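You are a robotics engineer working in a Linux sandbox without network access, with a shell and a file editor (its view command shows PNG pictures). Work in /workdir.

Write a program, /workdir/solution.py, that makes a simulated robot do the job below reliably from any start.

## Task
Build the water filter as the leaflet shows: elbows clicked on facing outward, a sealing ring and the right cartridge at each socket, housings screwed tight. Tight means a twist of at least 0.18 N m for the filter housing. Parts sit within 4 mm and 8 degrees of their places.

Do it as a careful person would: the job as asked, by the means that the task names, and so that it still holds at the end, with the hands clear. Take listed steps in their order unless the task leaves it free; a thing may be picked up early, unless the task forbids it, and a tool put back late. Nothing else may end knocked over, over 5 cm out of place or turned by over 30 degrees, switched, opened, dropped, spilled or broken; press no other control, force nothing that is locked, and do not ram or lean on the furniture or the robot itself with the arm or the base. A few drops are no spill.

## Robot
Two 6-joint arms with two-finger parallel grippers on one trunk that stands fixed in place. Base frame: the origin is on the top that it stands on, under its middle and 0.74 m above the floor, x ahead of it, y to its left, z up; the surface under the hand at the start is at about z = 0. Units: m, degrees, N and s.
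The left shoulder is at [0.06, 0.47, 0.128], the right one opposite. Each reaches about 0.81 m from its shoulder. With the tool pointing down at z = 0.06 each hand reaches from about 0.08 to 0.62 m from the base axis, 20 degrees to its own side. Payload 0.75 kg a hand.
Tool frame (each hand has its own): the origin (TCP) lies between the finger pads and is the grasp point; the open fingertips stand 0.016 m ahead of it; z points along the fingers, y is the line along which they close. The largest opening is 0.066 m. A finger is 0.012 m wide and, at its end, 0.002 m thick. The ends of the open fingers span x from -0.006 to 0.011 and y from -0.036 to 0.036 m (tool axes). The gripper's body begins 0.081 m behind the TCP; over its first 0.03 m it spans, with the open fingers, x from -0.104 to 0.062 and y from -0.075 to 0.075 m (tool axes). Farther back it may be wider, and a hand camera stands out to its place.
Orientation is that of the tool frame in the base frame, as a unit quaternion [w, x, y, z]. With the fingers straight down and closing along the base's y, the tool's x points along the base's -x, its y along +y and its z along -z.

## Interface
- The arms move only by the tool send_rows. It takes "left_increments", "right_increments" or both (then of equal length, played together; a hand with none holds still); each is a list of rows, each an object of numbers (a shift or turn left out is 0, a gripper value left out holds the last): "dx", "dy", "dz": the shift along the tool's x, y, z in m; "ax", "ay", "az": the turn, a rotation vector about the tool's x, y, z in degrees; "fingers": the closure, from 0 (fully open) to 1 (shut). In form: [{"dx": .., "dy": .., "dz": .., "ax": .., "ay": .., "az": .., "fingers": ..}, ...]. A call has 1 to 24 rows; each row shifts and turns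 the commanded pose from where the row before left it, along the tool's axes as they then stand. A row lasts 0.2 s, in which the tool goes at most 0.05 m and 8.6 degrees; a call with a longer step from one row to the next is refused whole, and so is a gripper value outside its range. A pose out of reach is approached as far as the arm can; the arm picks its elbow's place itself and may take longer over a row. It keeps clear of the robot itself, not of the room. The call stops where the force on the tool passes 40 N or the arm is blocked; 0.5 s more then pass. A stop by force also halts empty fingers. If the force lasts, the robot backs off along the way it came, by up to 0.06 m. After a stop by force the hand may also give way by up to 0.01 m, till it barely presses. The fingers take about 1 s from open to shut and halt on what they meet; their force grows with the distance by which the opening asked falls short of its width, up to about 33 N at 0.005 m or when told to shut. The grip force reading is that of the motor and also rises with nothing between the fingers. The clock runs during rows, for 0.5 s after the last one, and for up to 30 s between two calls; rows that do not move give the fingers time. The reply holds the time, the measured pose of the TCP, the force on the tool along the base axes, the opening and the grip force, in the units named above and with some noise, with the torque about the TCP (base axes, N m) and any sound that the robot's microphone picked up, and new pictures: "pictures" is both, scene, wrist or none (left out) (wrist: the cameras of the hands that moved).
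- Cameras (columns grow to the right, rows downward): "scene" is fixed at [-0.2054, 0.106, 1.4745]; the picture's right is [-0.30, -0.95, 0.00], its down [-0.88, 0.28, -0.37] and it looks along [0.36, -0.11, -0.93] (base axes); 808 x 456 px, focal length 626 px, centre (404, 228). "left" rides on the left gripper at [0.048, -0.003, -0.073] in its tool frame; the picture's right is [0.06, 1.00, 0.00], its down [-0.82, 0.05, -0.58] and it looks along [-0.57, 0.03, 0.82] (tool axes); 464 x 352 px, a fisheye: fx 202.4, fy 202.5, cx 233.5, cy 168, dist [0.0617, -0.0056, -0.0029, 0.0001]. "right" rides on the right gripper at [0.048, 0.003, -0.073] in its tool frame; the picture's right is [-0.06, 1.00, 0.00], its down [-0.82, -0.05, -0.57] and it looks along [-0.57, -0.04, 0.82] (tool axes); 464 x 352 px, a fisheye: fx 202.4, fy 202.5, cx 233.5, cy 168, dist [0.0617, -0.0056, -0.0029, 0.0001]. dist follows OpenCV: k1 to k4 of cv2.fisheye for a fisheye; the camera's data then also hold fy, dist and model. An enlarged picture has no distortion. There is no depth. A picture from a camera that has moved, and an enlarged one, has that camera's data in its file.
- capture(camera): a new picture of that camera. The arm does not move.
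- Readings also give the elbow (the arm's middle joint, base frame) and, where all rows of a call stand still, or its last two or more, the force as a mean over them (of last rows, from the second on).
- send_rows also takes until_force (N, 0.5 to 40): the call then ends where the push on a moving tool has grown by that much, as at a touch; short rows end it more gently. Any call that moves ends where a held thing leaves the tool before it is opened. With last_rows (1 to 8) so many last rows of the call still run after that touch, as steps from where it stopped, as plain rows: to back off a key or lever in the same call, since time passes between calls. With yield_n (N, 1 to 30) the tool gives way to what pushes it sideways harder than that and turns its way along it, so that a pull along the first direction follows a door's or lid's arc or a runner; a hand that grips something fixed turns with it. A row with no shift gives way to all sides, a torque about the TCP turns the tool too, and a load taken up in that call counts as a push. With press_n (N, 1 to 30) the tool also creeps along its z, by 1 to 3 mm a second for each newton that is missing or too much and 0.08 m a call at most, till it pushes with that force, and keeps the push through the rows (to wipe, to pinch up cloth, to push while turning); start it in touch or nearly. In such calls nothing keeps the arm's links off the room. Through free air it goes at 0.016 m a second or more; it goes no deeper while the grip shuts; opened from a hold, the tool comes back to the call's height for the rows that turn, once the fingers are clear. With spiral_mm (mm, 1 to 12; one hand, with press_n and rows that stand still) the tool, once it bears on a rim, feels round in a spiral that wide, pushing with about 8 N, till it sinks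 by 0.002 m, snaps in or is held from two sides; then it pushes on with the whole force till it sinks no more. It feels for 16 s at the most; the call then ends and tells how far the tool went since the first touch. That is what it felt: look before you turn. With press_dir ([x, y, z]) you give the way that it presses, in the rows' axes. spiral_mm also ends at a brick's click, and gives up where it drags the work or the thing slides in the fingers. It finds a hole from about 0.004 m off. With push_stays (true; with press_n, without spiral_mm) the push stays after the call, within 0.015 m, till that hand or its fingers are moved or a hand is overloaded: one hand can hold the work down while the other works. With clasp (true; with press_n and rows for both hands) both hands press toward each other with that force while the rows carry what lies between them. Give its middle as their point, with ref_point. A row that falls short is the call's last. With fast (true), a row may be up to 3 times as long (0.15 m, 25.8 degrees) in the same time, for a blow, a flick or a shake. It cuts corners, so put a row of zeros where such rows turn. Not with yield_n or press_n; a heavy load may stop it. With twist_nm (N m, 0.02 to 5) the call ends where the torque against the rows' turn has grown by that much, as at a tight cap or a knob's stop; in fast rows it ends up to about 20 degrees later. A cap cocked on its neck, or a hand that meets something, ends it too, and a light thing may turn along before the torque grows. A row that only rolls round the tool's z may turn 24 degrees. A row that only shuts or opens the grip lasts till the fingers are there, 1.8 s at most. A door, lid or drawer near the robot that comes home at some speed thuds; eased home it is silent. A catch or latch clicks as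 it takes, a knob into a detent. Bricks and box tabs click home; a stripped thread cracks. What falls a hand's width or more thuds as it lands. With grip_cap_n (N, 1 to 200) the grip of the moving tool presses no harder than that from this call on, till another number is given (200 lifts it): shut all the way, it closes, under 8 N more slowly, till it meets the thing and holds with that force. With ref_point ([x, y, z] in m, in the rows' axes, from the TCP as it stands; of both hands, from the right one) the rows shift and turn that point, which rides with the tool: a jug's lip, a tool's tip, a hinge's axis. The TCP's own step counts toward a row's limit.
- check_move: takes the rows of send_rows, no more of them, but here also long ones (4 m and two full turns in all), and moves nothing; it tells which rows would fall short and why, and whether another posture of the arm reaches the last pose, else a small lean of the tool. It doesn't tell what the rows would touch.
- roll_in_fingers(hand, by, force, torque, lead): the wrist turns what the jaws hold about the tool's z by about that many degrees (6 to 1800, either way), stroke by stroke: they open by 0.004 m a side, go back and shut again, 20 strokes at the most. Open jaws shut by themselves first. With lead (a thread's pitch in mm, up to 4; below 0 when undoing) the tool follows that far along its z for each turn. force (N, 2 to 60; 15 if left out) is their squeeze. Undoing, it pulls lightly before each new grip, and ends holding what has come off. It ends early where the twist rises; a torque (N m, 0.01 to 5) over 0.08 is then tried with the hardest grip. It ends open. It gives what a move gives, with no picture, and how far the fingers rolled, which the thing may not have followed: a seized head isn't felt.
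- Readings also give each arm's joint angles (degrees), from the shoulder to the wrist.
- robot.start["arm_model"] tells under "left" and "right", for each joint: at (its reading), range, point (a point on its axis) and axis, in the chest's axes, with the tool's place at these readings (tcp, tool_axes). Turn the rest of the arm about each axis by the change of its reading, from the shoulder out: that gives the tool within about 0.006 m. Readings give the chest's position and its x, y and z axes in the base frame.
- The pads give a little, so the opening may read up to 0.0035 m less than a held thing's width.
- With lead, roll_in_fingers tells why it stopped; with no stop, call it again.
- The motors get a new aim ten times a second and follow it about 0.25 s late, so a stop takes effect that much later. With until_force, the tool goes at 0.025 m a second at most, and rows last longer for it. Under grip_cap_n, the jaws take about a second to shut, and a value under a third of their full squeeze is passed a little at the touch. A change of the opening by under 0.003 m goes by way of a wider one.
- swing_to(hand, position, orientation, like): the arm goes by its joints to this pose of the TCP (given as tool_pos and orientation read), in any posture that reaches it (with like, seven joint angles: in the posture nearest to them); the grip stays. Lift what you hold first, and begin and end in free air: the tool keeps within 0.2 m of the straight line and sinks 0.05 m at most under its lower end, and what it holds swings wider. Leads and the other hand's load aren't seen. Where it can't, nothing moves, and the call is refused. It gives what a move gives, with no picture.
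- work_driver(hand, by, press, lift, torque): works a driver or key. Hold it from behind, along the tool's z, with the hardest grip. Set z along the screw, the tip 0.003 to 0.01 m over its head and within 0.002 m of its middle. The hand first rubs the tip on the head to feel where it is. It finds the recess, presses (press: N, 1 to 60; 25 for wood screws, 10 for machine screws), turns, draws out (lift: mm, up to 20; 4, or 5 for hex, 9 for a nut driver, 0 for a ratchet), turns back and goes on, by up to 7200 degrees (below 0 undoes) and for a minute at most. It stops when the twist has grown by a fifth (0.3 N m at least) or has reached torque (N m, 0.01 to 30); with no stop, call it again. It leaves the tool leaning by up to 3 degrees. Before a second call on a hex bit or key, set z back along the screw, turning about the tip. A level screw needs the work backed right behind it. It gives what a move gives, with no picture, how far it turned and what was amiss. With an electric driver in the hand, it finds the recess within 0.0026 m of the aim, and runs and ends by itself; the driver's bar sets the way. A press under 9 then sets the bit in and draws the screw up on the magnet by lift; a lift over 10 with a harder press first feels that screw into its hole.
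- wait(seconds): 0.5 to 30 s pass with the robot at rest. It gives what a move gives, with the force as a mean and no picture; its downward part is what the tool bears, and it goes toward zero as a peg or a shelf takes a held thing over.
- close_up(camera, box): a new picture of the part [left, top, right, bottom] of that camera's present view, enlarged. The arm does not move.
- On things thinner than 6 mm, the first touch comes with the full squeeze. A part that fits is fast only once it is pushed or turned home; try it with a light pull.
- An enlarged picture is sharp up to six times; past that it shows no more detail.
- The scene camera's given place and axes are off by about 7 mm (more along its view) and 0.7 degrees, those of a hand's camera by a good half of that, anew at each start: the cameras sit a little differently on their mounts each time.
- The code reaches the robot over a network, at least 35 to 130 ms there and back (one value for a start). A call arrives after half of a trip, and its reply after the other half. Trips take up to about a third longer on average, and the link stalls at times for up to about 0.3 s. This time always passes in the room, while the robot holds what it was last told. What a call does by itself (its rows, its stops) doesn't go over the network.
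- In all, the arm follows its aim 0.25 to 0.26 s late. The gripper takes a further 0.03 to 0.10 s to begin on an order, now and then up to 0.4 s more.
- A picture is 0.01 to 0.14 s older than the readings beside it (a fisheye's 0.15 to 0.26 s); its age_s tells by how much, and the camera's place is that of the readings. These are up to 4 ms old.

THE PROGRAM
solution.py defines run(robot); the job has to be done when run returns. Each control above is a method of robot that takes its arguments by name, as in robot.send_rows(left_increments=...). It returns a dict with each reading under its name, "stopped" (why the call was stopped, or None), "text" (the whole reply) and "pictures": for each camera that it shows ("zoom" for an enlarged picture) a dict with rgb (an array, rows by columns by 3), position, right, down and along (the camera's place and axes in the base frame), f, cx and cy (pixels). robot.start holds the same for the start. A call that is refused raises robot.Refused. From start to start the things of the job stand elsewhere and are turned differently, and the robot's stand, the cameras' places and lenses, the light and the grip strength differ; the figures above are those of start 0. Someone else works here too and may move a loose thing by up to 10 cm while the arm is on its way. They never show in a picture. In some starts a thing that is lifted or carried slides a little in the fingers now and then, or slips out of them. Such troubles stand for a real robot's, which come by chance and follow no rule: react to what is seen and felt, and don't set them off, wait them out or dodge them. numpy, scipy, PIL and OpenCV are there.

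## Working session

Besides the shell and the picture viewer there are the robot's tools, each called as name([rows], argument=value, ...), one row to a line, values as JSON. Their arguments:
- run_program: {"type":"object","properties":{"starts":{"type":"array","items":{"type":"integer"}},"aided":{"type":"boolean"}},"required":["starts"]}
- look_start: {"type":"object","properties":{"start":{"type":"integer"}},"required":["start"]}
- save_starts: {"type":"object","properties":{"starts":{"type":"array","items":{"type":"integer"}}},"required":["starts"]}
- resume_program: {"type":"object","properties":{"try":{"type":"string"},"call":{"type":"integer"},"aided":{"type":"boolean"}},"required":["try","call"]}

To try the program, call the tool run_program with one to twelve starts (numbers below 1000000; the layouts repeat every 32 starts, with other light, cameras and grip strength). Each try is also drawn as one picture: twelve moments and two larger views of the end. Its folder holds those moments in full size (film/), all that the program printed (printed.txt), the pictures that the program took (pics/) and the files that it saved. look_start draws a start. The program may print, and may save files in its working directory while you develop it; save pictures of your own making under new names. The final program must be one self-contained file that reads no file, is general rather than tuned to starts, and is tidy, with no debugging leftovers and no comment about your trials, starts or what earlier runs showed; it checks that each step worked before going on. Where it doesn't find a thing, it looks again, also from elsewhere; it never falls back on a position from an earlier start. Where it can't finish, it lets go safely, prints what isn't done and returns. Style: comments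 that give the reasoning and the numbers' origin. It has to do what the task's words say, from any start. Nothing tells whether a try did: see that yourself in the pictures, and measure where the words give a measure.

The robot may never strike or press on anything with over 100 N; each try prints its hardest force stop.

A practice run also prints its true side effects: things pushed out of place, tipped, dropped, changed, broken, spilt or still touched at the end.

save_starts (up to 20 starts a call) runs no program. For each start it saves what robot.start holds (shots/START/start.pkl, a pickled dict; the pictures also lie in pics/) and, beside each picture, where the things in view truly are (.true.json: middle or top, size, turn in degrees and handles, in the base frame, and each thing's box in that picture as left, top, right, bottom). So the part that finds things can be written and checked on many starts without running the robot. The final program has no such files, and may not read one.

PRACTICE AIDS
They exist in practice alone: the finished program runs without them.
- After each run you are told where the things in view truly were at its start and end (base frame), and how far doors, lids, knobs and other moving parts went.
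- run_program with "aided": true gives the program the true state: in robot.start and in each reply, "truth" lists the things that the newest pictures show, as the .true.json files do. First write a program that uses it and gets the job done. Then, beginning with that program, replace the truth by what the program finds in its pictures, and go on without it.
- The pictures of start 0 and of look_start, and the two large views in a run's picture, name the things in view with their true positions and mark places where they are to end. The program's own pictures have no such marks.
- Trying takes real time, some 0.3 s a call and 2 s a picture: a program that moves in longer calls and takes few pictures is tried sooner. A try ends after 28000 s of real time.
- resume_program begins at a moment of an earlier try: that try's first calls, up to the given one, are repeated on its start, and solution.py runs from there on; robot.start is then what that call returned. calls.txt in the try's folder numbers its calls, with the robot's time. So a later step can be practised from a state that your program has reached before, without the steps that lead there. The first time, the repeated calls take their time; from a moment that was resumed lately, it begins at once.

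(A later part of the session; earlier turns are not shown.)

```bash
cd /workdir/src; cat 20_vision.py; cd ../dev; cat tail.py; cat build.py; cat tr.sh lg.sh seg.sh
```

```text
# ---------------------------------------------------------------------------
# Pictures, and fitting the outline of a known shape to them.
# ---------------------------------------------------------------------------

# Edges are sought in the logarithm of red, green and blue, where a step keeps
# its size under any light and colour cast. Each kind of edge weighs the three
# steps from the shape's inside to its outside; ANY takes a step of any colour.
ANY = np.zeros(3)
DARK_INSIDE = np.array([0.33, 0.34, 0.33])
LIGHT_INSIDE = -DARK_INSIDE
BLUE_INSIDE = np.array([1.0, 0.0, -1.0])
GREEN_INSIDE = np.array([1.0, -1.3, 0.3])
RED_INSIDE = np.array([-1.0, 1.0, 0.0])
PALE_ON_WOOD = np.array([1.5, 0.0, -1.5])
# Weaker steps than this are no edges; the pictures' grain makes about half of it.
FAINT = 0.04


class View:
    """A picture, its lens, and the camera's pose in the base frame."""

    def __init__(self, picture, camera_pose=None):
        self.rgb = np.asarray(picture["rgb"])
        u, _, v = np.linalg.svd(np.array([picture[k] for k in ("right", "down", "along")], float).T)
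        self.read_pose = pose(picture["position"], u @ v)
        self.pose = self.read_pose if camera_pose is None else camera_pose
        self.focal = np.array([picture["f"], picture.get("fy", picture["f"])], float)
        self.centre = np.array([picture["cx"], picture["cy"]], float) - 0.5
        self.fisheye = picture.get("dist")
        self.size = np.array(self.rgb.shape[1::-1])
        # The 12 keeps the grain of black areas from looking like edges.
        self.log = np.log(self.rgb.astype(np.float32) + 12)
        self.free = np.ones(self.rgb.shape[:2], bool)
        if self.fisheye is not None:
            # The fisheye's picture circle just touches the left and right borders.
            rows, cols = np.indices(self.free.shape)
            self.free = np.hypot(cols - self.size[0] / 2, rows - self.size[1] / 2) < 0.485 * self.size[0]
        self.screens, self._blurred = [], {}

    @property
    def eye(self):
        return self.pose[:3, 3]

    def _bend(self, t):
        k, s = self.fisheye, t * t
        return 1 + s * (k[0] + s * (k[1] + s * (k[2] + s * k[3])))

    def pixels(self, points):
        """Pixels of points given in the base frame."""
        v = (np.asarray(points) - self.eye) @ self.pose[:3, :3]
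        if self.fisheye is None:
            return self.centre + self.focal * v[..., :2] / np.maximum(v[..., 2:], 1e-4)
        r = np.hypot(v[..., 0], v[..., 1]) + 1e-12
        t = np.minimum(np.arctan2(r, v[..., 2]), 1.6)
        return self.centre + self.focal * v[..., :2] * (t * self._bend(t) / r)[..., None]

    def rays(self, pixels):
        """Directions, in the base frame, in which these pixels look."""
        m = (np.asarray(pixels, float) - self.centre) / self.focal
        if self.fisheye is None:
            v = np.concatenate([m, np.ones_like(m[..., :1])], -1)
        else:
            t = bent = np.linalg.norm(m, axis=-1, keepdims=True) + 1e-12
            for _ in range(6):
                t = bent / self._bend(t)
            v = np.concatenate([m * np.sin(t) / bent, np.cos(t)], -1)
        return unit(v) @ self.pose[:3, :3].T

    def on_level(self, pixels, z):
        d = self.rays(pixels)
        return self.eye + d * (z - self.eye[2]) / np.minimum(d[..., 2:], -1e-3)

    def shows(self, pixels, margin=2):
        """Whether pixels lie in the picture and are not hidden."""
        col, row = (pixels[..., 0] + 0.5).astype(int), (pixels[..., 1] + 0.5).astype(int)
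        inside = (col >= margin) & (col < self.size[0] - margin) & (row >= margin) & (row < self.size[1] - margin)
        return inside & self.free[row * inside, col * inside]

    def blurred(self, sigma):
        if sigma not in self._blurred:
            self._blurred[sigma] = cv2.GaussianBlur(self.log, (0, 0), sigma)
        return self._blurred[sigma]

    def sample(self, image, pixels):
        at = np.asarray(pixels, np.float32)
        flat = at.reshape(-1, at.shape[-2], 2)
        out = cv2.remap(image, flat[..., 0], flat[..., 1], cv2.INTER_LINEAR, borderMode=cv2.BORDER_REPLICATE)
        return out.reshape(at.shape[:-1] + image.shape[2:])

    def at(self, camera_pose):
        view = copy.copy(self)
        view.pose = camera_pose
        return view

    def slid(self, by):
        return self.at(shifted(self.pose, by))

    def without(self, solids, grow):
        """This view, with the pixels that convex solids (corner points, base frame) cover marked as hidden."""
        view, mask = copy.copy(self), np.zeros(self.free.shape, np.uint8)
        for corners in solids:
            ahead = corners[(corners - self.eye) @ self.pose[:3, 2] > 0.002]
            if len(ahead) > 2:
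                rim = self.pixels(along_loop(rim_of(ahead, self.eye, self.pose[:3, 2]), 0.003)[0])
                cv2.fillPoly(mask, [np.rint(np.clip(rim, -5000, 5000)).astype(np.int32)], 1)
        view.free = self.free & (cv2.dilate(mask, cv2.getStructuringElement(cv2.MORPH_ELLIPSE, (2 * grow + 1,) * 2)) == 0)
        return view

    def shrunk(self, factor):
        view = copy.copy(self)
        view.size = self.size // factor
        kept = np.s_[:view.size[1] * factor, :view.size[0] * factor]
        view.log = cv2.resize(self.log[kept], tuple(view.size.tolist()), interpolation=cv2.INTER_AREA)
        view.free, view._blurred = self.free[kept][::factor, ::factor], {}
        view.focal, view.centre = self.focal / factor, (self.centre + 0.5) / factor - 0.5
        return view

    def behind(self, screens):
        """This view, with blocks that may stand between the camera and what is sought."""
        view = copy.copy(self)
        view.screens = screens
        return view

    def screened(self, points):
        hidden = np.zeros(len(points), bool)
        if not self.screens:
            return hidden
        centres, reaches = np.array([b.centre for b in self.screens]), np.array([b.reach for b in self.screens])
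        passes = segment_distance(centres[:, None], points, self.eye) < reaches[:, None]
        for k in np.flatnonzero(passes.any(1)):
            block, near = self.screens[k], np.flatnonzero(passes[k] & ~hidden)
            # The line of sight is tried every 4 mm where it passes the block, from just off the point.
            sight = unit(self.eye - points[near])
            ways = ((block.centre - points[near]) * sight).sum(1)[:, None] + np.arange(-block.reach, block.reach, 0.004)
            line = points[near, None] + np.maximum(ways, 0.003)[..., None] * sight[:, None]
            hidden[near] = (block.distance(line) < 0.001).any(1)
        return hidden


def flattened(points, eye, forward):
    v = (points - eye) @ frame(forward)
    return (v[:, :2] / np.maximum(v[:, 2:], 1e-4) * 1000).astype(np.float32)


def rim_of(corners, eye, forward=None):
    """The corners on a convex solid's silhouette, anticlockwise as the eye sees them."""
    forward = corners.mean(0) - eye if forward is None else forward
    return corners[cv2.convexHull(flattened(corners, eye, forward), clockwise=True, returnPoints=False)[:, 0]]


def along_loop(loop, spacing):
    """Evenly spread points on a closed polygon, and its direction at each."""
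    sides = np.roll(loop, -1, 0) - loop
    lengths = np.linalg.norm(sides, axis=1)
    ends = np.cumsum(lengths)
    n = max(8, int(ends[-1] / spacing))
    s = (np.arange(n) + 0.5) * ends[-1] / n
    k = np.searchsorted(ends, s)
    directions = unit(sides[k])
    return loop[k] + directions * (s - ends[k] + lengths[k])[:, None], directions


def covered(points, corners, eye, margin=0.0):
    """Whether points appear within a convex solid's silhouette, by more than margin (rad)."""
    rim = rim_of(corners, eye) - eye
    normals = unit(cross(rim, np.roll(rim, -1, 0)))
    return np.all(unit(points - eye) @ normals.T < -margin, axis=1)


class Edges:
    """Points on a shape's edges, each with the edge's direction and kind.

    The directions run anticlockwise round the inside, as the camera sees it."""

    def __init__(self, eye):
        self.eye = eye
        self.parts = []

    def add(self, points, directions, kind, unless_behind=()):
        keep = np.ones(len(points), bool)
        for solid in unless_behind:
            keep &= ~covered(points, solid, self.eye, -0.002)
        self.parts.append((points[keep], directions[keep], np.tile(kind, (keep.sum(), 1))))

    def silhouette(self, corners, kind, spacing, unless_behind=(), where=None):
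        points, directions = along_loop(rim_of(corners, self.eye), spacing)
        keep = slice(None) if where is None else where(points)
        self.add(points[keep], directions[keep], kind, unless_behind)

    def arrays(self):
        return [np.vstack(column) for column in zip(*self.parts)]


def strength(steps, kinds):
    """How well colour steps (n, k, 3) agree with the kinds (n, 3) of edge expected."""
    signed = np.einsum("nkc,nc->nk", steps, kinds)
    tint = steps - steps.mean(-1, keepdims=True)
    plain = np.sqrt(steps.mean(-1) ** 2 + 2 * (tint ** 2).sum(-1))
    return np.where(kinds.any(1)[:, None], signed, plain)


def visible_edges(view, shape, T):
    columns = shape(apply(inv(T), view.eye)).arrays()
    shown = ~view.screened(apply(T, columns[0]))
    return [column[shown] for column in columns]


def projected(view, edges, T):
    """Edges in a view: pixels, outward normals, kinds, and each pixel's shift per nudge of T."""
    points, directions, kinds = edges
    around = view.pixels(apply(T, points[:, None] + 1e-5 * np.eye(4, 3)))
    pixels, by_shift = around[:, 3], np.swapaxes(around[:, :3] - around[:, 3:], 1, 2) / 1e-5
    tangents = unit(np.einsum("nik,nk->ni", by_shift, directions))
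    by_turn = cross(points[:, None, :], by_shift)
    return pixels, tangents[:, ::-1] * [-1, 1], kinds, np.concatenate([by_shift, by_turn], -1)


def spread(shift, degrees):
    """Covariance of a pose from its standard deviations (one number, or one for each axis)."""
    return np.diag(np.r_[np.broadcast_to(shift, 3), np.radians(np.broadcast_to(degrees, 3))] ** 2)


def spread_about(T, covariance, origin):
    """A covariance that is given about another frame, in the axes of T."""
    A = inv(T) @ origin
    carry = np.kron(np.eye(2), A[:3, :3])
    carry[:3, 3:] = cross(A[:3, 3], A[:3, :3].T).T
    return carry @ covariance @ carry.T


def search(view, shape, T, covariance, tries=3000):
    """The pose within the covariance whose outline meets most edges, by narrowing random trials."""
    random = np.random.default_rng(0)
    for stage in range(4):
        pixels, normals, kinds, shift = projected(view, visible_edges(view, shape, T), T)
        near = np.all((pixels > -0.1 * view.size) & (pixels < 1.1 * view.size), 1)
        if near.sum() < 12:
            break
        pick = random.permutation(np.flatnonzero(near))[:160]
        steps = random.multivariate_normal(np.zeros(6), covariance, tries // (1 + stage))
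        steps[0] = 0
        moved = np.einsum("nik,sk->nsi", shift[pick], steps)
        # The wider the trials are strewn, the wider an edge must reach to catch one.
        reach = int(np.clip(round(np.sqrt((moved ** 2).mean()) / 5), 1, 8))
        at, across, image = pixels[pick, None] + moved, 1.5 * reach * normals[pick, None], view.blurred(reach)
        step = strength(view.sample(image, at + across) - view.sample(image, at - across), kinds[pick])
        score = np.where(view.shows(at), np.clip(step / 0.25, -0.5, 1), 0.15).mean(0)
        best = steps[np.argsort(-score)[:12]]
        T = nudge(T, best[0])
        covariance = 0.5 * np.cov(best.T) + 0.04 * covariance
    return T


class Fit:
    """A fitted pose; support is the share of the visible outline that lies on edges."""

    def __init__(self, T, information, agrees):
        self.pose, self.information = T, information
        self.visible, self.count = len(agrees), int(agrees.sum())
        self.support = self.count / max(self.visible, 1)


def edge_offsets(view, edges, T, reach):
    """For each visible edge point: its shift per nudge, and the offsets and strengths of steps across it."""
    pixels, normals, kinds, shift = projected(view, edges, T)
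    seen = view.shows(pixels + np.array([-2, 0, 2])[:, None, None] * normals).all(0)
    if not seen.any():
        return np.zeros((0, 6)), np.zeros(0), np.zeros(0, bool)
    pixels, normals, kinds, shift = pixels[seen], normals[seen], kinds[seen], shift[seen]
    offsets = np.arange(-reach - 1.5, reach + 1.6, 0.5)
    line = pixels[:, None] + offsets[:, None] * normals[:, None]
    sideways = normals[:, None, ::-1] * [-1, 1]
    profile = sum(view.sample(view.blurred(0.7), line + k * sideways) for k in (-1.5, 0, 1.5)) / 3
    power = strength(profile[:, 4:] - profile[:, :-4], kinds) * view.shows(line[:, 2:-2], 1)
    left, mid, right = power[:, :-2], power[:, 1:-1], power[:, 2:]
    offsets = offsets[3:-3]
    # Strong edges count alike, so that the nearest wins unless it is much weaker.
    merit = np.where((mid >= left) & (mid > right), np.sqrt(np.clip(mid, 0, 0.4)), 0)
    k = np.argmax(merit * np.exp(-0.5 * (offsets / reach) ** 2), 1)
    n = np.arange(len(k))
    left, mid, right = left[n, k], mid[n, k], right[n, k]
    fine = 0.25 * (left - right) / np.minimum(left - 2 * mid + right, -1e-6)
    found = (merit[n, k] > 0) & (mid > FAINT)
    return np.einsum("ni,nik->nk", normals, shift), offsets[k] + np.clip(fine, -0.25, 0.25), found


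def fit(views, shape, T, covariance, expected=None, reaches=(8, 5, 3, 2, 2)):
    """Pulls a shape's outline onto the nearest edges; the covariance ties it to the expected pose."""
    expected = T if expected is None else expected
    prior = np.linalg.inv(covariance)
    edges = traced_at = None
    for reach in reaches:
        # Which points make up the outline hardly changes until the shape has moved some way.
        if edges is None or not is_near(T, traced_at, 0.003, 3):
            edges, traced_at = [visible_edges(view, shape, T) for view in views], T
        slopes, offsets, found = map(np.concatenate, zip(*[edge_offsets(*pair, T, reach) for pair in zip(views, edges)]))
        home, step = difference(T, expected), np.zeros(6)
        for width in (reach, 0.7 * reach, 0.5 * reach):
            weights = found / (1 + ((offsets - slopes @ step) / (0.5 * width)) ** 2) ** 2
            # Neighbouring points err together, so each counts as if it were 1.5 pixels off.
            information = (slopes.T * weights) @ slopes / 1.5 ** 2
            step = np.linalg.solve(information + prior, (slopes.T * weights) @ offsets / 1.5 ** 2 + prior @ home)
        T = nudge(T, step)
    # The shapes leave out flutes and pleats of some 0.4 mm, which show from close by.
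    allowed = np.maximum(0.6 * reaches[-1], 0.0004 * np.linalg.norm(slopes[:, :3], axis=1))
    agrees = found & (np.abs(offsets - slopes @ step) < allowed)
    return Fit(T, information, agrees)


def fit_near(view, shape, T, covariance):
    """A fit to one view, which searches first if the shape is too far off to be pulled in."""
    found = fit([view], shape, T, covariance)
    if found.support < 0.9:
        searched = fit([view], shape, search(view, shape, T, covariance), covariance, T)
        found = max(found, searched, key=lambda each: each.support)
    return found

# ===================== development tail =====================
import pickle, time, traceback, sys, types, os
np.set_printoptions(suppress=True, linewidth=200)
_m = types.ModuleType('sol'); sys.modules['sol'] = _m
for _k, _v in list(globals().items()):
    if isinstance(_v, (type, types.FunctionType)) and _v.__module__ == __name__ and not _k.startswith('_'):
        _v.__module__ = 'sol'; setattr(_m, _k, _v)
class Spy:
    def __init__(s, robot):
        s.r = robot; s.start = robot.start; s.Refused = robot.Refused; s.n = 0; s.f = open('spy.txt', 'w'); s.t = 0; s.t0 = time.time(); s.last = None
    def __getattr__(s, name):
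        def f(**k):
            r = getattr(s.r, name)(**k); s.n += 1; s.t = r.get('t', s.t); s.last = r.get('truth') or s.last
            d = {a: (len(b) if 'increments' in a else b) for a, b in k.items() if a != 'press_dir'}
            extra = [l for l in r['text'].split('\n') if not l.startswith(('left_', 'right_', 'chest', 't:', 'left joints', 'right joints', 'truth')) and 'times; it has' not in l]
            side = 'left' if 'left_increments' in k or k.get('hand') == 'left' else 'right'
            s.f.write(f"#{s.n} t={s.t} {name} {d} {r.get(side+'_tool_pos','')} F{r.get(side+'_contact_force','')} M{r.get(side+'_moment','')} w={r.get(side+'_grip_width','')} {' | '.join(extra)[:300]}\n"); s.f.flush()
            return r
        return f
def say(*a):
    R.f.write(f'>> {R.n} ' + ' '.join(str(x) for x in a) + '\n'); R.f.flush()
def mm(v): return np.round(np.asarray(v) * 1000, 1)
def dd(A, B):
    d = difference(A, B); M = A[:3, :3]; return f"{mm(M@d[:3])}mm {np.round(np.degrees(M@d[3:]),1)}deg"
def overlay(view, shape, T, name):
    im = np.clip(np.exp(view.log) - 12, 0, 255).astype(np.uint8); im[~view.free] = im[~view.free] // 2 + np.array([0, 60, 0], np.uint8)
    for u in projected(view, visible_edges(view, shape, T), T)[0]:
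        if np.abs(u).max() < 5000: cv2.circle(im, tuple(np.rint(u).astype(int).tolist()), 1 if view.fisheye is None and view.size[0] > 300 else 0, (255, 0, 255), -1)
    cv2.imwrite(f'o{R.n:04d}_{name}.jpg', im[:, :, ::-1])
def keep(name, *things):
    def slim(v):
        if isinstance(v, list): return [slim(x) for x in v]
        if isinstance(v, View): v = copy.copy(v); v._blurred = {}; v.log = v.log.astype(np.float16)
        return v
    pickle.dump([slim(v) for v in things], open(f'k{R.n:04d}_{name}.pkl', 'wb'))
def patch(owner, name):
    def deco(fn):
        old = owner[name] if isinstance(owner, dict) else getattr(owner, name)
        new = lambda *a, **k: fn(old, *a, **k)
        owner.__setitem__(name, new) if isinstance(owner, dict) else setattr(owner, name, new)
    return deco
G = globals(); LAST = []
@patch(G, 'fit_near')
def _(old, view, shape, T, cov):
    f = old(view, shape, T, cov); LAST.append((view, shape, T, cov, f)); return f
def lastfit(name):
    if not LAST: return ''
    v, shape, T, cov, f = max(LAST, key=lambda e: e[4].support); n = len(LAST); overlay(v, shape, f.pose, name)
    if f.support < .8: keep(name, v, shape.__self__, T, cov)
    LAST.clear(); return f"sup {f.support:.2f} n{f.count}" + (f" x{n}" if n > 1 else '')
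@patch(Handling, 'see')
def _(old, s, arm, part, *a):
    T = part.pose; ok = old(s, arm, part, *a); say('see', ok, lastfit('see'), dd(T, part.pose)); return ok
@patch(Handling, 'see_held')
def _(old, s, arm):
    T = arm.in_hand; ok = old(s, arm); d = difference(inv(T), inv(arm.in_hand))
    say('held', ok, lastfit('held'), 'tool-in-part', mm(d[:3]), np.round(np.degrees(d[3:]), 1), 'w', arm.width, ('foot ' + dd(s.goal, arm.tool @ arm.in_hand)) if getattr(s, 'goal', None) is not None else ''); return ok
@patch(Handling, 'inspect')
def _(old, s, part):
    if not part.is_in_doubt: return
    T = part.pose; G['INSPECT'] = True
    try: old(s, part)
    finally: G['INSPECT'] = False
    say('inspect', part.name, dd(T, part.pose), 'tilt', round(part.tilt), 'mid', mm(part.middle))
INSPECT = False
@patch(G, 'orientation')
def _(old, views, part):
    f = old(views, part)
    if INSPECT:
        say('orientation', round(f.support, 2), len(views)); keep('inspect', views, part)
        for i, v in enumerate(views): overlay(v, part.outline, f.pose, f'inspect{i}')
    return f
@patch(Handling, 'check_surroundings')
def _(old, s, arm, target, tool):
    LAST.clear()
    try: old(s, arm, target, tool)
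    finally:
        say('around', *[f"{shape.__self__.name[:3]} {f.support:.2f}/{f.visible/len(shape(apply(inv(T),v.eye)).arrays()[0]):.1f} {mm(apply(f.pose,shape.__self__.centroid)-apply(T,shape.__self__.centroid))}" for v, shape, T, cov, f in LAST]); LAST.clear()
@patch(Planner, 'plan')
def _(old, s, part, seat, direct_only=False):
    t = time.process_time(); m = old(s, part, seat, direct_only)
    if not direct_only: say('PLAN', part.name, mm(part.middle), 'tilt', round(part.tilt), 'NONE' if m.arm is None else f"cost {m.cost:.1f} {m.arm.side} lean {angle((m.rest@m.grip)[:3,2],-Z):.0f} grip {angle(m.grip[:3,2],-Z):.0f} {mm(m.grip[:3,3])}", '' if m.stage is None else f'stage {mm(m.stage[:3,3])} {angle(m.stage[:3,2],Z):.0f}', f'{time.process_time()-t:.0f}s')
    return m
@patch(Fitting, 'find_base')
def _(old, s, arm):
    B = s.bench.base.pose; plain = G['fit']; seen = []
    def spy(views, shape, T, *a, **k):
        f = plain(views, shape, T, *a, **k); seen.append((views[0], f)); return f
    G['fit'] = spy
    try: b = old(s, arm)
    finally: G['fit'] = plain
    v, f = max(seen, key=lambda e: e[1].support); overlay(v, base_outline, f.pose, 'base')
    if b is None: keep('base', v, B)
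    say('base', f'sup {f.support:.2f} n{f.count}', None if b is None else dd(B, b), '' if b is None else 'local ' + dd(s.bench.base.pose, b)); return b
@patch(Handling, 'lower')
def _(old, s, arm, goal, height, step):
    s.goal = goal; n = R.n; r = old(s, arm, goal, height, step); say(f'lower {height*1000:.0f} ({R.n-n})', dd(goal, arm.tool @ arm.in_hand), 'F', arm.reading('contact_force')); return r
@patch(Fitting, 'is_seated')
def _(old, s, part, seat, arm=None):
    s.goal = None; r = old(s, part, seat, arm); say('SEATED', part.name, r); return r
@patch(Fitting, 'stroke')
def _(old, s, h):
    arm, g = old(s, h); say('stroke', arm.side, len(g), 'lean', round(angle(g[0][:3, 2], -Z))); return arm, g
@patch(Fitting, 'twist')
def _(old, s, arm):
    r = old(s, arm); say('twist', round(r, 2), 'z', mm(arm.tool[2, 3]), 'F', arm.reading('contact_force')); return r
@patch(Calibration, 'sight')
def _(old, s, arm, view, mark):
    E = mark.pose; r = old(s, arm, view, mark)
    if mark is not s.base: say('board', arm.side, None if r is None else dd(E, r))
    return r
@patch(Bench, 'survey')
def _(old, s):
    t = time.process_time(); old(s); say('SURVEY', f'{time.process_time()-t:.0f}s', 'missing', [p.name for p in s.parts if p.pose is None], 'leaflet', s.leaflet is not None, [b.found for b in s.boards], 'base', mm(s.base.pose[:2, 3]), round(heading(s.base.pose[:3, 0]), 1))
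@patch(Trouble, '__init__')
def _(old, s, *a):
    old(s, *a); say('TROUBLE', *a)
def checkpoint(job):
    link = job.bench.link; r, rep = link.robot, link.reply; link.robot = None; link.reply = {k: v for k, v in rep.items() if k != 'pictures'}
    pickle.dump(job, open(f'ck_{R.n}.pkl', 'wb')); link.robot, link.reply = r, rep
@patch(Job, 'do')
def _(old, s, parts, seat):
    try: _do(old, s, parts, seat)
    except Trouble: raise
    except Exception: say('BUG', traceback.format_exc()); raise
def _do(old, s, parts, seat):
    if not s.is_done(parts, seat):
        checkpoint(s); say('STEP', parts[0].name, f't={R.t} real={time.time()-R.t0:.0f} cpu={time.process_time():.0f}')
        if STOP_AT and parts[0].kind == STOP_AT: s.finish = lambda: None; raise KeyboardInterrupt
    old(s, parts, seat)
@patch(Handling, 'pick')
def _(old, s, part, move):
    r = old(s, part, move)
    if not r: say('TROUBLE (soft) put back')
    return r
@patch(Handling, 'lay_down')
def _(old, s, arm):
    say('TROUBLE (soft) lay down'); old(s, arm)
@patch(Planner, 'blocker')
def _(old, s, part):
    r = old(s, part)
    if r is not None: say('TROUBLE (soft) blocker', r.name, mm(r.middle))
    return r
@patch(Job, 'recover')
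def _(old, s):
    say('RECOVER'); old(s)
@patch(Fitting, 'screw')
def _(old, s, h):
    checkpoint(JOB); say('SCREW'); return old(s, h)
_run = run
def run(robot):
    global R, JOB
    R = Spy(robot); RESUME = RESUMES.get(os.getcwd().split('start')[-1])
    try:
        if RESUME:
            JOB = pickle.load(open(f'/workdir/runs/{RESUME[0]}/ck_{RESUME[1]}.pkl', 'rb')); link = JOB.bench.link
            link.sounds = []; link.robot, link.reply, R.n = R, {**link.reply, **R.start}, RESUME[1]; JOB.prepare = lambda: None
        else: JOB = Job(R)
        job = JOB; plain = G['Job']
        if RESUME: del JOB.prepare; plain.prepare = lambda s: None
        G['Job'] = lambda r: job
        _run(R)
    except KeyboardInterrupt: pass
    except Exception: say(traceback.format_exc()); print(traceback.format_exc()[-700:])
    say('END', f't={R.t} real={time.time()-R.t0:.0f} cpu={time.process_time():.0f}')
"""build.py [final] | [run call] [stop=kind]"""
import glob,sys
text='\n\n'.join(open(f).read().rstrip('\n')+'\n' for f in sorted(glob.glob('/workdir/src/*.py')))
a=sys.argv[1:]
if a!=['final']:
    stop=[x[5:] for x in a if x.startswith('stop=')]; a=[x for x in a if not x.startswith('stop=')]
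    text+=open('/workdir/dev/tail.py').read()+f"RESUMES={ {x.split("start")[1]:(x,int(n)) for x,n in zip(a[::2],a[1::2])} }\nSTOP_AT={stop[0] if stop else None!r}\n"
open('/workdir/solution.py','w').write(text); compile(text,'s','exec'); print(text.count('\n'),'lines')
#!/bin/bash
# troubles of all runs with this prefix
for r in /workdir/runs/$1_*; do echo "== $(basename $r): $(tail -1 $r/printed.txt)"; grep ">>" $r/spy.txt | grep -E "TROUBLE|BUG|False|END|Error|missing \['" | grep -v " board " | cut -c4-${2:-130} | head -${3:-14}; grep -c "stopped.*force on the tool passed\|blocked" $r/spy.txt;  grep -o "^#[0-9]* .*heard: [a-z, ]*" $r/spy.txt | sed -E 's/^(#[0-9]+) .*heard: /\1 /' | tr '\n' ' '; echo; done
#!/bin/bash
# brief log of a run
grep ">>" /workdir/runs/$1/spy.txt | grep -E "STEP|PLAN|TROUBLE|SURVEY|BUG|False|None|END|stroke|orientation|inspect|Error" | grep -v " board " | cut -c4-${2:-170}
#!/bin/bash
# seg.sh run first last [width]
awk -v a=$2 -v b=$3 '{n=($1==">>")?$2:substr($1,2)} n+0>=a && n+0<=b' /workdir/runs/$1/spy.txt | grep -v "close_up\|capture" | sed -E "s/send_rows //; s/_increments//; s/'//g" | cut -c1-${4:-170}
```

```bash
cd /workdir/dev; grep -n "SCREW\|TROUBLE\|stroke" /workdir/runs/039_start48/spy.txt | grep ">>" | cut -c1-140; echo; grep -n "SCREW\|TROUBLE\|stroke" /workdir/runs/039_start58/spy.txt | grep ">>" | cut -c1-140
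```

```text
668:>> 473 SCREW
669:>> 473 stroke right 9 lean 7
830:>> 612 TROUBLE the housing does not get tight
888:>> 653 SCREW
889:>> 653 stroke right 11 lean 7
1052:>> 777 SCREW
1053:>> 777 stroke right 19 lean 0
1253:>> 929 SCREW
1254:>> 929 stroke right 19 lean 0

655:>> 450 SCREW
656:>> 450 stroke left 16 lean 7
814:>> 564 SCREW
815:>> 564 stroke right 19 lean 0
958:>> 673 SCREW
959:>> 673 stroke right 19 lean 0
1064:>> 763 TROUBLE the housing does not get tight
1123:>> 804 SCREW
1124:>> 804 stroke right 19 lean 0
```

```bash
cd /workdir/src; cat 30_shapes.py | sed -n 1,420p
```

```text
# ---------------------------------------------------------------------------
# Shapes. Sizes were measured in enlarged pictures of the parts and the hand.
# A part's own frame has its origin in the middle of its foot, and z up.
# ---------------------------------------------------------------------------

# The base: x runs from IN to OUT, and the labels lie on the -y side.
SLAB = np.array([0.27, 0.13, 0.030])
SOCKETS = [np.array([x, 0.02]) for x in (-0.0855, 0.0, 0.0855)]
SOCKET_TOP, SOCKET_RADIUS, SOCKET_BORE, SPIGOT_TOP = 0.0485, 0.023, 0.0178, 0.054
STEMS = [np.array([x, -0.0455]) for x in (-0.1075, 0.1075)]
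STEM_TOP, STEM_RADIUS = 0.044, 0.0042
LABEL_Y, LABEL_HALF = -0.02, (0.028, 0.006)

BOARD = np.array([0.25, 0.25, 0.012])
# On one board two ribs carry the rings: their top, how far off the middle they run, and their half extent.
RIB_TOP, RIBS_OUT, RIBS_HALF = 0.020, 0.07, (0.017, 0.119)

# The leaflet leans back from its lower edge, which is its frame's x axis.
LEAFLET_HALF_WIDTH, LEAFLET_TOP = 0.21, np.array([0.0, 0.146, 0.265])

OPEN = 0.066
# The middle of the fingers' gripping faces lies this far along the tool's x, their tips along its z.
PAD_X, TIP = 0.003, 0.0165


def rounded_slab(size, r=0.002):
    x, y, z = size / [2, 2, 1]
    cuts = ((0, r, r), (r, 0, r), (r, r, 0), (0.3 * r, r, 0.3 * r), (r, 0.3 * r, 0.3 * r))
    return np.vstack([box((a - x, x - a), (b - y, y - b), (c, z - c)) for a, b, c in cuts])


BOARD_SOLID = rounded_slab(BOARD)
# The base's sides mirror the wood, so it is its top face that stands out, up to the middle of its rounded edges.
SLAB_FACE = box((-0.1332, 0.1332), (-0.064, 0.064), (0.028,))
SOCKET_SOLIDS = [lathe((SOCKET_RADIUS, SLAB[2]), (SOCKET_RADIUS, SOCKET_TOP), centre=c, n=16) for c in SOCKETS]


def base_outline(eye):
    edges = Edges(eye)
    edges.silhouette(SLAB_FACE, PALE_ON_WOOD, 0.006, SOCKET_SOLIDS)
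    for centre in SOCKETS:
        edges.silhouette(circle(SOCKET_BORE, SOCKET_TOP, centre), DARK_INSIDE, 0.003)
    # The first label is white on white; the other two are dark.
    for x, _ in SOCKETS[1:]:
        label = box(x + LABEL_HALF[0] * np.array([-1, 1]), LABEL_Y + LABEL_HALF[1] * np.array([-1, 1]), (SLAB[2],))
        edges.silhouette(label, DARK_INSIDE, 0.003, SOCKET_SOLIDS)
    return edges


def board_outline(eye):
    edges = Edges(eye)
    edges.silhouette(BOARD_SOLID, PALE_ON_WOOD, 0.008)
    return edges


LEAFLET_SHEET = np.array([[x, 0, 0] + k * LEAFLET_TOP for x in (-LEAFLET_HALF_WIDTH, LEAFLET_HALF_WIDTH)
                          for k in (0, 1)])


def leaflet_outline(eye):
    edges = Edges(eye)
    edges.silhouette(LEAFLET_SHEET, PALE_ON_WOOD, 0.008)
    return edges


def finger(width, side):
    """The tapering front part of a finger, in the tool frame."""
    y = side * (width / 2 + np.array([0.0, 0.0013, 0.0032, 0.0227]))
    return np.vstack([box((-0.0009, 0.0084), y[:2], (TIP,)), box((-0.0162, 0.0194), y[2:], (-0.035,))])


def finger_root(width, side):
    y = side * (width / 2 + np.array([0.002, 0.029]))
    return box((-0.026, 0.028), y, (-0.033, -0.07))


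def fingers_outline(width):
    def outline(eye):
        edges = Edges(eye)
        for side in (1, -1):
            edges.silhouette(finger(width, side), DARK_INSIDE, 0.001, where=lambda p: p[:, 2] > -0.018)
        return edges
    return outline


def gripper_solids(width):
    """What a hand's camera sees of that hand."""
    rail = box((-0.04, 0.02), (-0.076, 0.076), (-0.07, -0.1))
    return [part(width, side) for part in (finger, finger_root) for side in (1, -1)] + [rail]


def leaning(azimuth, lean, roll=0.0):
    """Tool axes that lean from straight down toward the azimuth, and are then rolled.

    Without roll the fingers close level, and the camera is on the side away from the azimuth."""
    return rz(azimuth) @ ry(-lean) @ np.diag([-1.0, 1, -1]) @ rz(roll)


def grip(point, azimuth, lean, reach, roll=0):
    """The tool's pose in a part's frame, with the fingertips reaching that far past the point."""
    axes = leaning(azimuth, lean, roll)
    return pose(point - axes @ [PAD_X, 0, TIP - reach], axes)


SPINS = np.array([pose(axes=rz(degrees)) for degrees in range(0, 360, 15)])
LEVELS = (0.0, BOARD[2], SLAB[2])


class Part:
    """A thing to be fitted. pose is None until it has been found."""

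    kind = ""
    radius = height = 0.0
    # The fingers come with some 5 mm to spare on each side, as a part may lie close to other things.
    opening = OPEN
    # The turns that leave it looking the same: about its axis, and end over end.
    spins, is_reversible = SPINS, False
    # (how it is tipped, the levels it may rest on, the headings to try) for each way of lying.
    attitudes = []
    # In wide pictures of the table, what it must show of its outline and colour to count as found.
    # Each lies between what the true part and what the best look-alike get.
    least_support, least_colour = 0.65, 0.0
    # The share of its outline that it must show in an enlarged picture.
    seen = 0.7
    # How it may be laid down on its side.
    lying = [ry(90)]
    # Fitting it: the height of its foot when seated; how far above that it meets its guide, and
    # clears all below it; from how high above the seat it is let go; and the push (N) that seats it.
    level, entry, clears, drop, push = SLAB[2], 0.0, 0.0, 0.0, 0

    def __init__(self, name, colour):
        self.name, self.colour = name, colour
        self.pose = None
        # Its pose on the base, once it has been fitted there.
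        self.seat = None

    @property
    def centroid(self):
        return Z * self.height / 2

    @property
    def middle(self):
        return apply(self.pose, self.centroid)

    @property
    def tilt(self):
        return angle(self.pose[:3, 2], Z)

    @property
    def is_in_doubt(self):
        return self.tilt > 20 and not self.is_reversible

    def alternatives(self):
        """The poses that a wide picture may confuse with the one that was found."""
        return [self.pose, self.pose @ pose((0, 0, self.height), rx(180))]

    def likenesses(self, T):
        """The poses that look the same as T."""
        ends = [T, T @ pose((0, 0, self.height), rx(180))] if self.is_reversible else [T]
        return np.vstack([end @ self.spins for end in ends])

    def solids(self):
        """Corner points of its convex pieces."""
        return [lathe((self.radius, 0), (self.radius, self.height))]

    def cylinders(self):
        """(pose of the middle, radius, half length) of the pieces to keep clear of."""
        return [(pose((0, 0, self.height / 2)), self.radius, self.height / 2)]

    def opaque(self):
        """The cylinders that hide what is behind them."""
        return self.cylinders()

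    def skin(self):
        """Points on the surface, to test it against other things."""
        return np.vstack([apply(T, circle(r, z, n=10)) for T, r, half in self.cylinders()
                          for z in np.linspace(-half, half, 2 + int(half / 0.012))])

    def core(self):
        """Points well inside, which show the part's colour from every side."""
        return np.vstack([apply(T, circle(0.45 * r, z, n=4)) for T, r, half in self.cylinders()
                          for z in np.linspace(0.005 - half, half - 0.005, 2 + int(half / 0.012))])

    def unspun(self, covariance):
        """A covariance of its pose, without the spin about its axis if it is round."""
        keep = np.r_[np.ones(5), 1 if len(self.spins) == 1 else 0.001]
        return covariance * np.outer(keep, keep)

    def gripped(self, grip_pose):
        """Corner points of the pieces that come between the fingers."""
        return np.vstack(self.solids())

    def makeshift_grips(self):
        """Poorer grips, for where none of the proper ones will do."""
        return []

    def sketch(self, eye):
        """The edges that stay put when it is seen from various sides above."""
        return self.outline(eye)

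    def resting(self, axes, level=0.0):
        """The pose with these axes that lies on the level, its middle over the origin."""
        middle, lowest = axes @ self.centroid, (np.vstack(self.solids()) @ axes[2]).min()
        return pose((-middle[0], -middle[1], level - lowest), axes)

    def grounded(self):
        """Its pose, set onto the nearest level that it may rest on, unless that is too far below."""
        gaps = np.array(self.attitudes[0][1]) - apply(self.pose, np.vstack(self.solids()))[:, 2].min()
        least = min(gaps, key=abs)
        return shifted(self.pose, least * Z * (least > -0.006))

    def rests(self):
        """The ways it may lie about: on the table, a board or the base, or leaning on an edge of one."""
        return [self.resting(rz(yaw) @ tipped, level) for tipped, levels, yaws in self.attitudes
                for level in levels for yaw in yaws]


class Elbow(Part):
    """Its spout points along x."""

    kind = "elbow"
    radius, height, opening = 0.0093, 0.031, 0.044
    spins, least_support, least_colour = SPINS[:1], 0.48, 0.72
    # On its foot, either side or its top; bridging from the foot's rim to the spout's end; or on its back.
    attitudes = [(tipped, LEVELS, range(0, 360, 20)) for tipped in (*map(rx, range(0, 360, 90)), ry(46), ry(-90))]
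    lying = [rx(90), rx(270)]
    # The click takes 8 to 10 N.
    entry = clears = STEM_TOP - SLAB[2]
    push = 13
    SPOUT = pose((0, 0, 0.0221), ry(90))
    SPOUT_RADIUS, SPOUT_BORE, SPOUT_END, COLLET_RADIUS, COLLET_END = 0.0071, 0.0033, 0.021, 0.0062, 0.0239
    BODY = lathe((0.0086, 0), (radius, 0.001), (radius, 0.0266), (0.0089, 0.0282), (0.008, 0.0297), (0.0066, 0.0307),
                 (0.0049, height))
    ARM = apply(SPOUT, lathe((SPOUT_RADIUS, 0), (SPOUT_RADIUS, SPOUT_END - 0.0007), (0.0064, SPOUT_END)))
    COLLET = apply(SPOUT, lathe((COLLET_RADIUS, SPOUT_END), (COLLET_RADIUS, COLLET_END)))
    centroid = np.array([0.0035, 0, 0.017])
    is_in_doubt = True

    def alternatives(self):
        turns = [rz(yaw) @ tipped for tipped, _, yaws in self.attitudes for yaw in yaws]
        return [self.pose] + [pose(self.middle - axes @ self.centroid, axes) for axes in turns]

    def solids(self):
        return [self.BODY, self.ARM, self.COLLET]

    def cylinders(self):
        half = self.COLLET_END / 2
        return super().cylinders() + [(self.SPOUT @ pose((0, 0, half)), self.SPOUT_RADIUS, half)]

    def grips(self):
        """Across the body, askew by no more than the fingers clear the spout; from spout to back; or by the foot.

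        On its side it rests on the spout, which tips it by 6 degrees and leaves little room for the fingertips."""
        middle = self.SPOUT[:3, 3] + X * (self.COLLET_END - self.radius) / 2
        leans, sides = range(-90, 91, 10), (90, -90)
        return ([grip((0, 0, 0.021), side + askew, lean, 0.007)
                 for side in (0, 180) for askew in (-12, 0, 12) for lean in leans]
                + [grip(middle, side + askew, lean, 0.0035)
                   for side in sides for askew in (-5, 5) for lean in range(-130, 131, 10)]
                + [grip((0, 0, 0.005), side, lean, 0.004) for side in sides for lean in range(120, 241, 10)])

    def gripped(self, grip_pose):
        is_by_foot = apply(grip_pose, TIP * Z)[2] < 0.012
        return self.BODY if is_by_foot else super().gripped(grip_pose)

    def makeshift_grips(self):
        """From top to foot, to take it away from a board's edge."""
        return [grip(Z * self.height / 2, side + askew, 90, 0.005, roll)
                for side in (90, -90) for askew in (-20, 0, 20) for roll in (90, -90)]

    def outline(self, eye):
        edges = Edges(eye)
        kind = BLUE_INSIDE if self.colour == "blue" else GREEN_INSIDE
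        towards = unit(eye - self.SPOUT[:3, 3])
        collet_in_front = [self.COLLET] if towards[0] > 0.2 else []
        edges.silhouette(self.BODY, kind, 0.001, [self.ARM] + collet_in_front)
        edges.silhouette(self.ARM, kind, 0.001, [self.BODY] + collet_in_front)
        edges.silhouette(self.COLLET, ANY, 0.001, [] if collet_in_front else [self.BODY, self.ARM])
        if towards[0] > 0.4:
            edges.silhouette(apply(self.SPOUT, circle(self.SPOUT_BORE, self.COLLET_END)), DARK_INSIDE, 0.001)
        if towards[2] < -0.5:
            edges.silhouette(circle(STEM_RADIUS), DARK_INSIDE, 0.001)
        return edges


class Ring(Part):
    kind = "ring"
    radius, height, is_reversible = 0.0285, 0.005, True
    attitudes = [(ry(0), LEVELS + (RIB_TOP, SOCKET_TOP), [0]), (ry(15), LEVELS, range(0, 360, 45)),
                 (ry(30), LEVELS, range(0, 360, 45))]
    lying = []
    # The fingertips reach below the ring, and would meet the slab before it does.
    entry = clears = SOCKET_TOP - SLAB[2]
    drop = 0.004
    BORE, BEVEL = 0.0235, 0.001
    OUTSIDE = lathe((radius - BEVEL, 0), (radius, BEVEL), (radius, height - BEVEL), (radius - BEVEL, height))
    INSIDE = circle(BORE + BEVEL), circle(BORE, BEVEL), circle(BORE, height - BEVEL), circle(BORE + BEVEL, height)

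    def opaque(self):
        middle = pose(((self.radius + self.BORE) / 2, 0, self.height / 2), rx(90))
        return [(T @ middle, self.height / 2, 0.01) for T in SPINS[::3]]

    def core(self):
        return circle((self.radius + self.BORE) / 2, self.height / 2, n=16)

    def grips(self):
        return [grip((0, 0, self.height / 2), 0, lean, 0.005) for lean in range(-30, 41, 10)]

    def makeshift_grips(self):
        """With the very tips, when it lies flat on something."""
        return [grip((0, 0, self.height / 2), 0, lean, 0.0018 - 0.004 * math.sin(math.radians(abs(lean))))
                for lean in range(-20, 21, 10)]

    def outline(self, eye):
        edges = Edges(eye)
        edges.silhouette(self.OUTSIDE, RED_INSIDE, 0.002)
        # The hole is what shows through all of the inner edges.
        for edge in self.INSIDE:
            others = [other for other in self.INSIDE if other is not edge]
            edges.silhouette(edge, -RED_INSIDE, 0.002, where=lambda p: np.all([covered(p, o, eye) for o in others], 0))
        return edges


class Cartridge(Part):
    kind = "cartridge"
    radius, height, opening, is_reversible = 0.0159, 0.105, 0.043, True
    attitudes = [(ry(0), LEVELS, [0]), (ry(90), LEVELS, range(0, 180, 8)), (ry(82), [0], range(0, 360, 8)),
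                 (ry(72), [0], range(0, 360, 8))]
    entry = clears = SPIGOT_TOP - SLAB[2]
    push = 4
    BORE, PLEATS_RADIUS, END_CAP = 0.0057, 0.0154, 0.005

    def __init__(self, name, colour):
        super().__init__(name, colour)
        self.least_support, self.least_colour = (0.75, 0.0) if colour == "white" else (0.6, 0.35)

    def grips(self):
        return [grip((0, 0, self.height - 0.018), 0, lean, 0.011) for lean in range(-90, 91, 10)]

    def makeshift_grips(self):
        """By the middle, and less deep, where both ends lie too close to something."""
        return [grip(self.centroid, 0, side * lean, 0.006) for side in (1, -1) for lean in (70, 90)]

    def outline(self, eye):
        edges = Edges(eye)
        kind = {"blue": BLUE_INSIDE, "black": DARK_INSIDE, "white": ANY}[self.colour]
        points, directions = along_loop(rim_of(self.solids()[0], eye), 0.002)
        on_pleats = (points[:, 2] > self.END_CAP) & (points[:, 2] < self.height - self.END_CAP)
        points[on_pleats, :2] *= self.PLEATS_RADIUS / self.radius
        edges.add(points, directions, kind)
        for z, outward in ((0, -1), (self.height, 1)):
            if outward * (eye[2] - z) > 0.02:
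                edges.silhouette(circle(self.BORE, z, n=24), DARK_INSIDE, 0.0015)
        return edges


class Housing(Part):
    """A clear tube between an open collar at the foot and a closed cap on top."""

    kind = "housing"
    radius, height = 0.0277, 0.125
    # Its white collar hardly shows against the white base.
    seen = 0.62
    attitudes = ([(ry(tilt), LEVELS + (0.043, SOCKET_TOP), [0]) for tilt in (0, 180)]
                 + [(ry(90), LEVELS[:2], range(0, 360, 8))]
                 + [(ry(tilt), [0], range(0, 360, 8)) for tilt in (76, 84, 96, 104)])
    # It rests on the thread until it is turned, and has to pass over the cartridge.
    level, push = 0.043, 5
    entry, clears = SOCKET_TOP - level, SLAB[2] + Cartridge.height - level
    BORE, TUBE_RADIUS, COLLAR_TOP, CAP_FOOT, CAP_RADIUS = 0.0238, 0.026, 0.0148, 0.1058, 0.0275
    COLLAR = lathe((radius, 0), (radius, COLLAR_TOP))
    CAP = lathe((CAP_RADIUS, CAP_FOOT), (CAP_RADIUS, height - 0.0036), (CAP_RADIUS - 0.0032, height - 0.0003))

    def opaque(self):
        return [(pose((0, 0, (low + high) / 2)), self.radius, (high - low) / 2)
                for low, high in ((0, self.COLLAR_TOP), (self.CAP_FOOT, self.height))]

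    def core(self):
        return circle(0.016, (self.CAP_FOOT + self.height) / 2, n=8)

    def grips(self):
        return [grip((0, 0, 0.11), 0, lean, 0.012) for lean in range(-90, 91, 10)]

    def makeshift_grips(self):
        """By the tube, and less deep, where the cap lies too close to a wall or the leaflet."""
        return [grip((0, 0, z), 0, side * lean, 0.007) for z in (0.03, 0.06, 0.09)
                for side in (1, -1) for lean in (70, 90, 110)]

    def sketch(self, eye):
        """Lying, it shows best by the tops of its two white bands and the sides of its tube."""
        if abs(unit(eye)[2]) > 0.7:
            return self.outline(eye)
        edges, up = Edges(eye), unit(eye * [1, 1, 0])
        for z in (0, self.COLLAR_TOP, self.CAP_FOOT, self.height - 0.001):
            edges.silhouette(circle(self.radius, z), ANY, 0.006, where=lambda p: p @ up > 0.6 * self.radius)
        for side in (1, -1):
            points = side * self.TUBE_RADIUS * cross(up, Z) + np.linspace(0.03, 0.09, 6)[:, None] * Z
            edges.add(points, np.tile(Z, (6, 1)), ANY)
        return edges

    def outline(self, eye):
        edges = Edges(eye)
        cap_is_nearer = eye[2] > self.height / 2
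        edges.silhouette(self.CAP, ANY, 0.003, [] if cap_is_nearer else [self.COLLAR])
        edges.silhouette(self.COLLAR, ANY, 0.003, [self.CAP] if cap_is_nearer else [])
        if eye[2] > self.COLLAR_TOP + 0.01:
            edges.silhouette(circle(self.BORE, self.COLLAR_TOP), ANY, 0.003, [self.CAP])
            edges.silhouette(circle(self.radius, self.COLLAR_TOP), ANY, 0.003, [self.CAP],
                             where=lambda p: unit(p[:, :2]) @ unit(eye[:2]) > 0.5)
        elif eye[2] < -0.01:
            edges.silhouette(circle(self.BORE, 0), ANY, 0.003)
        return edges
```

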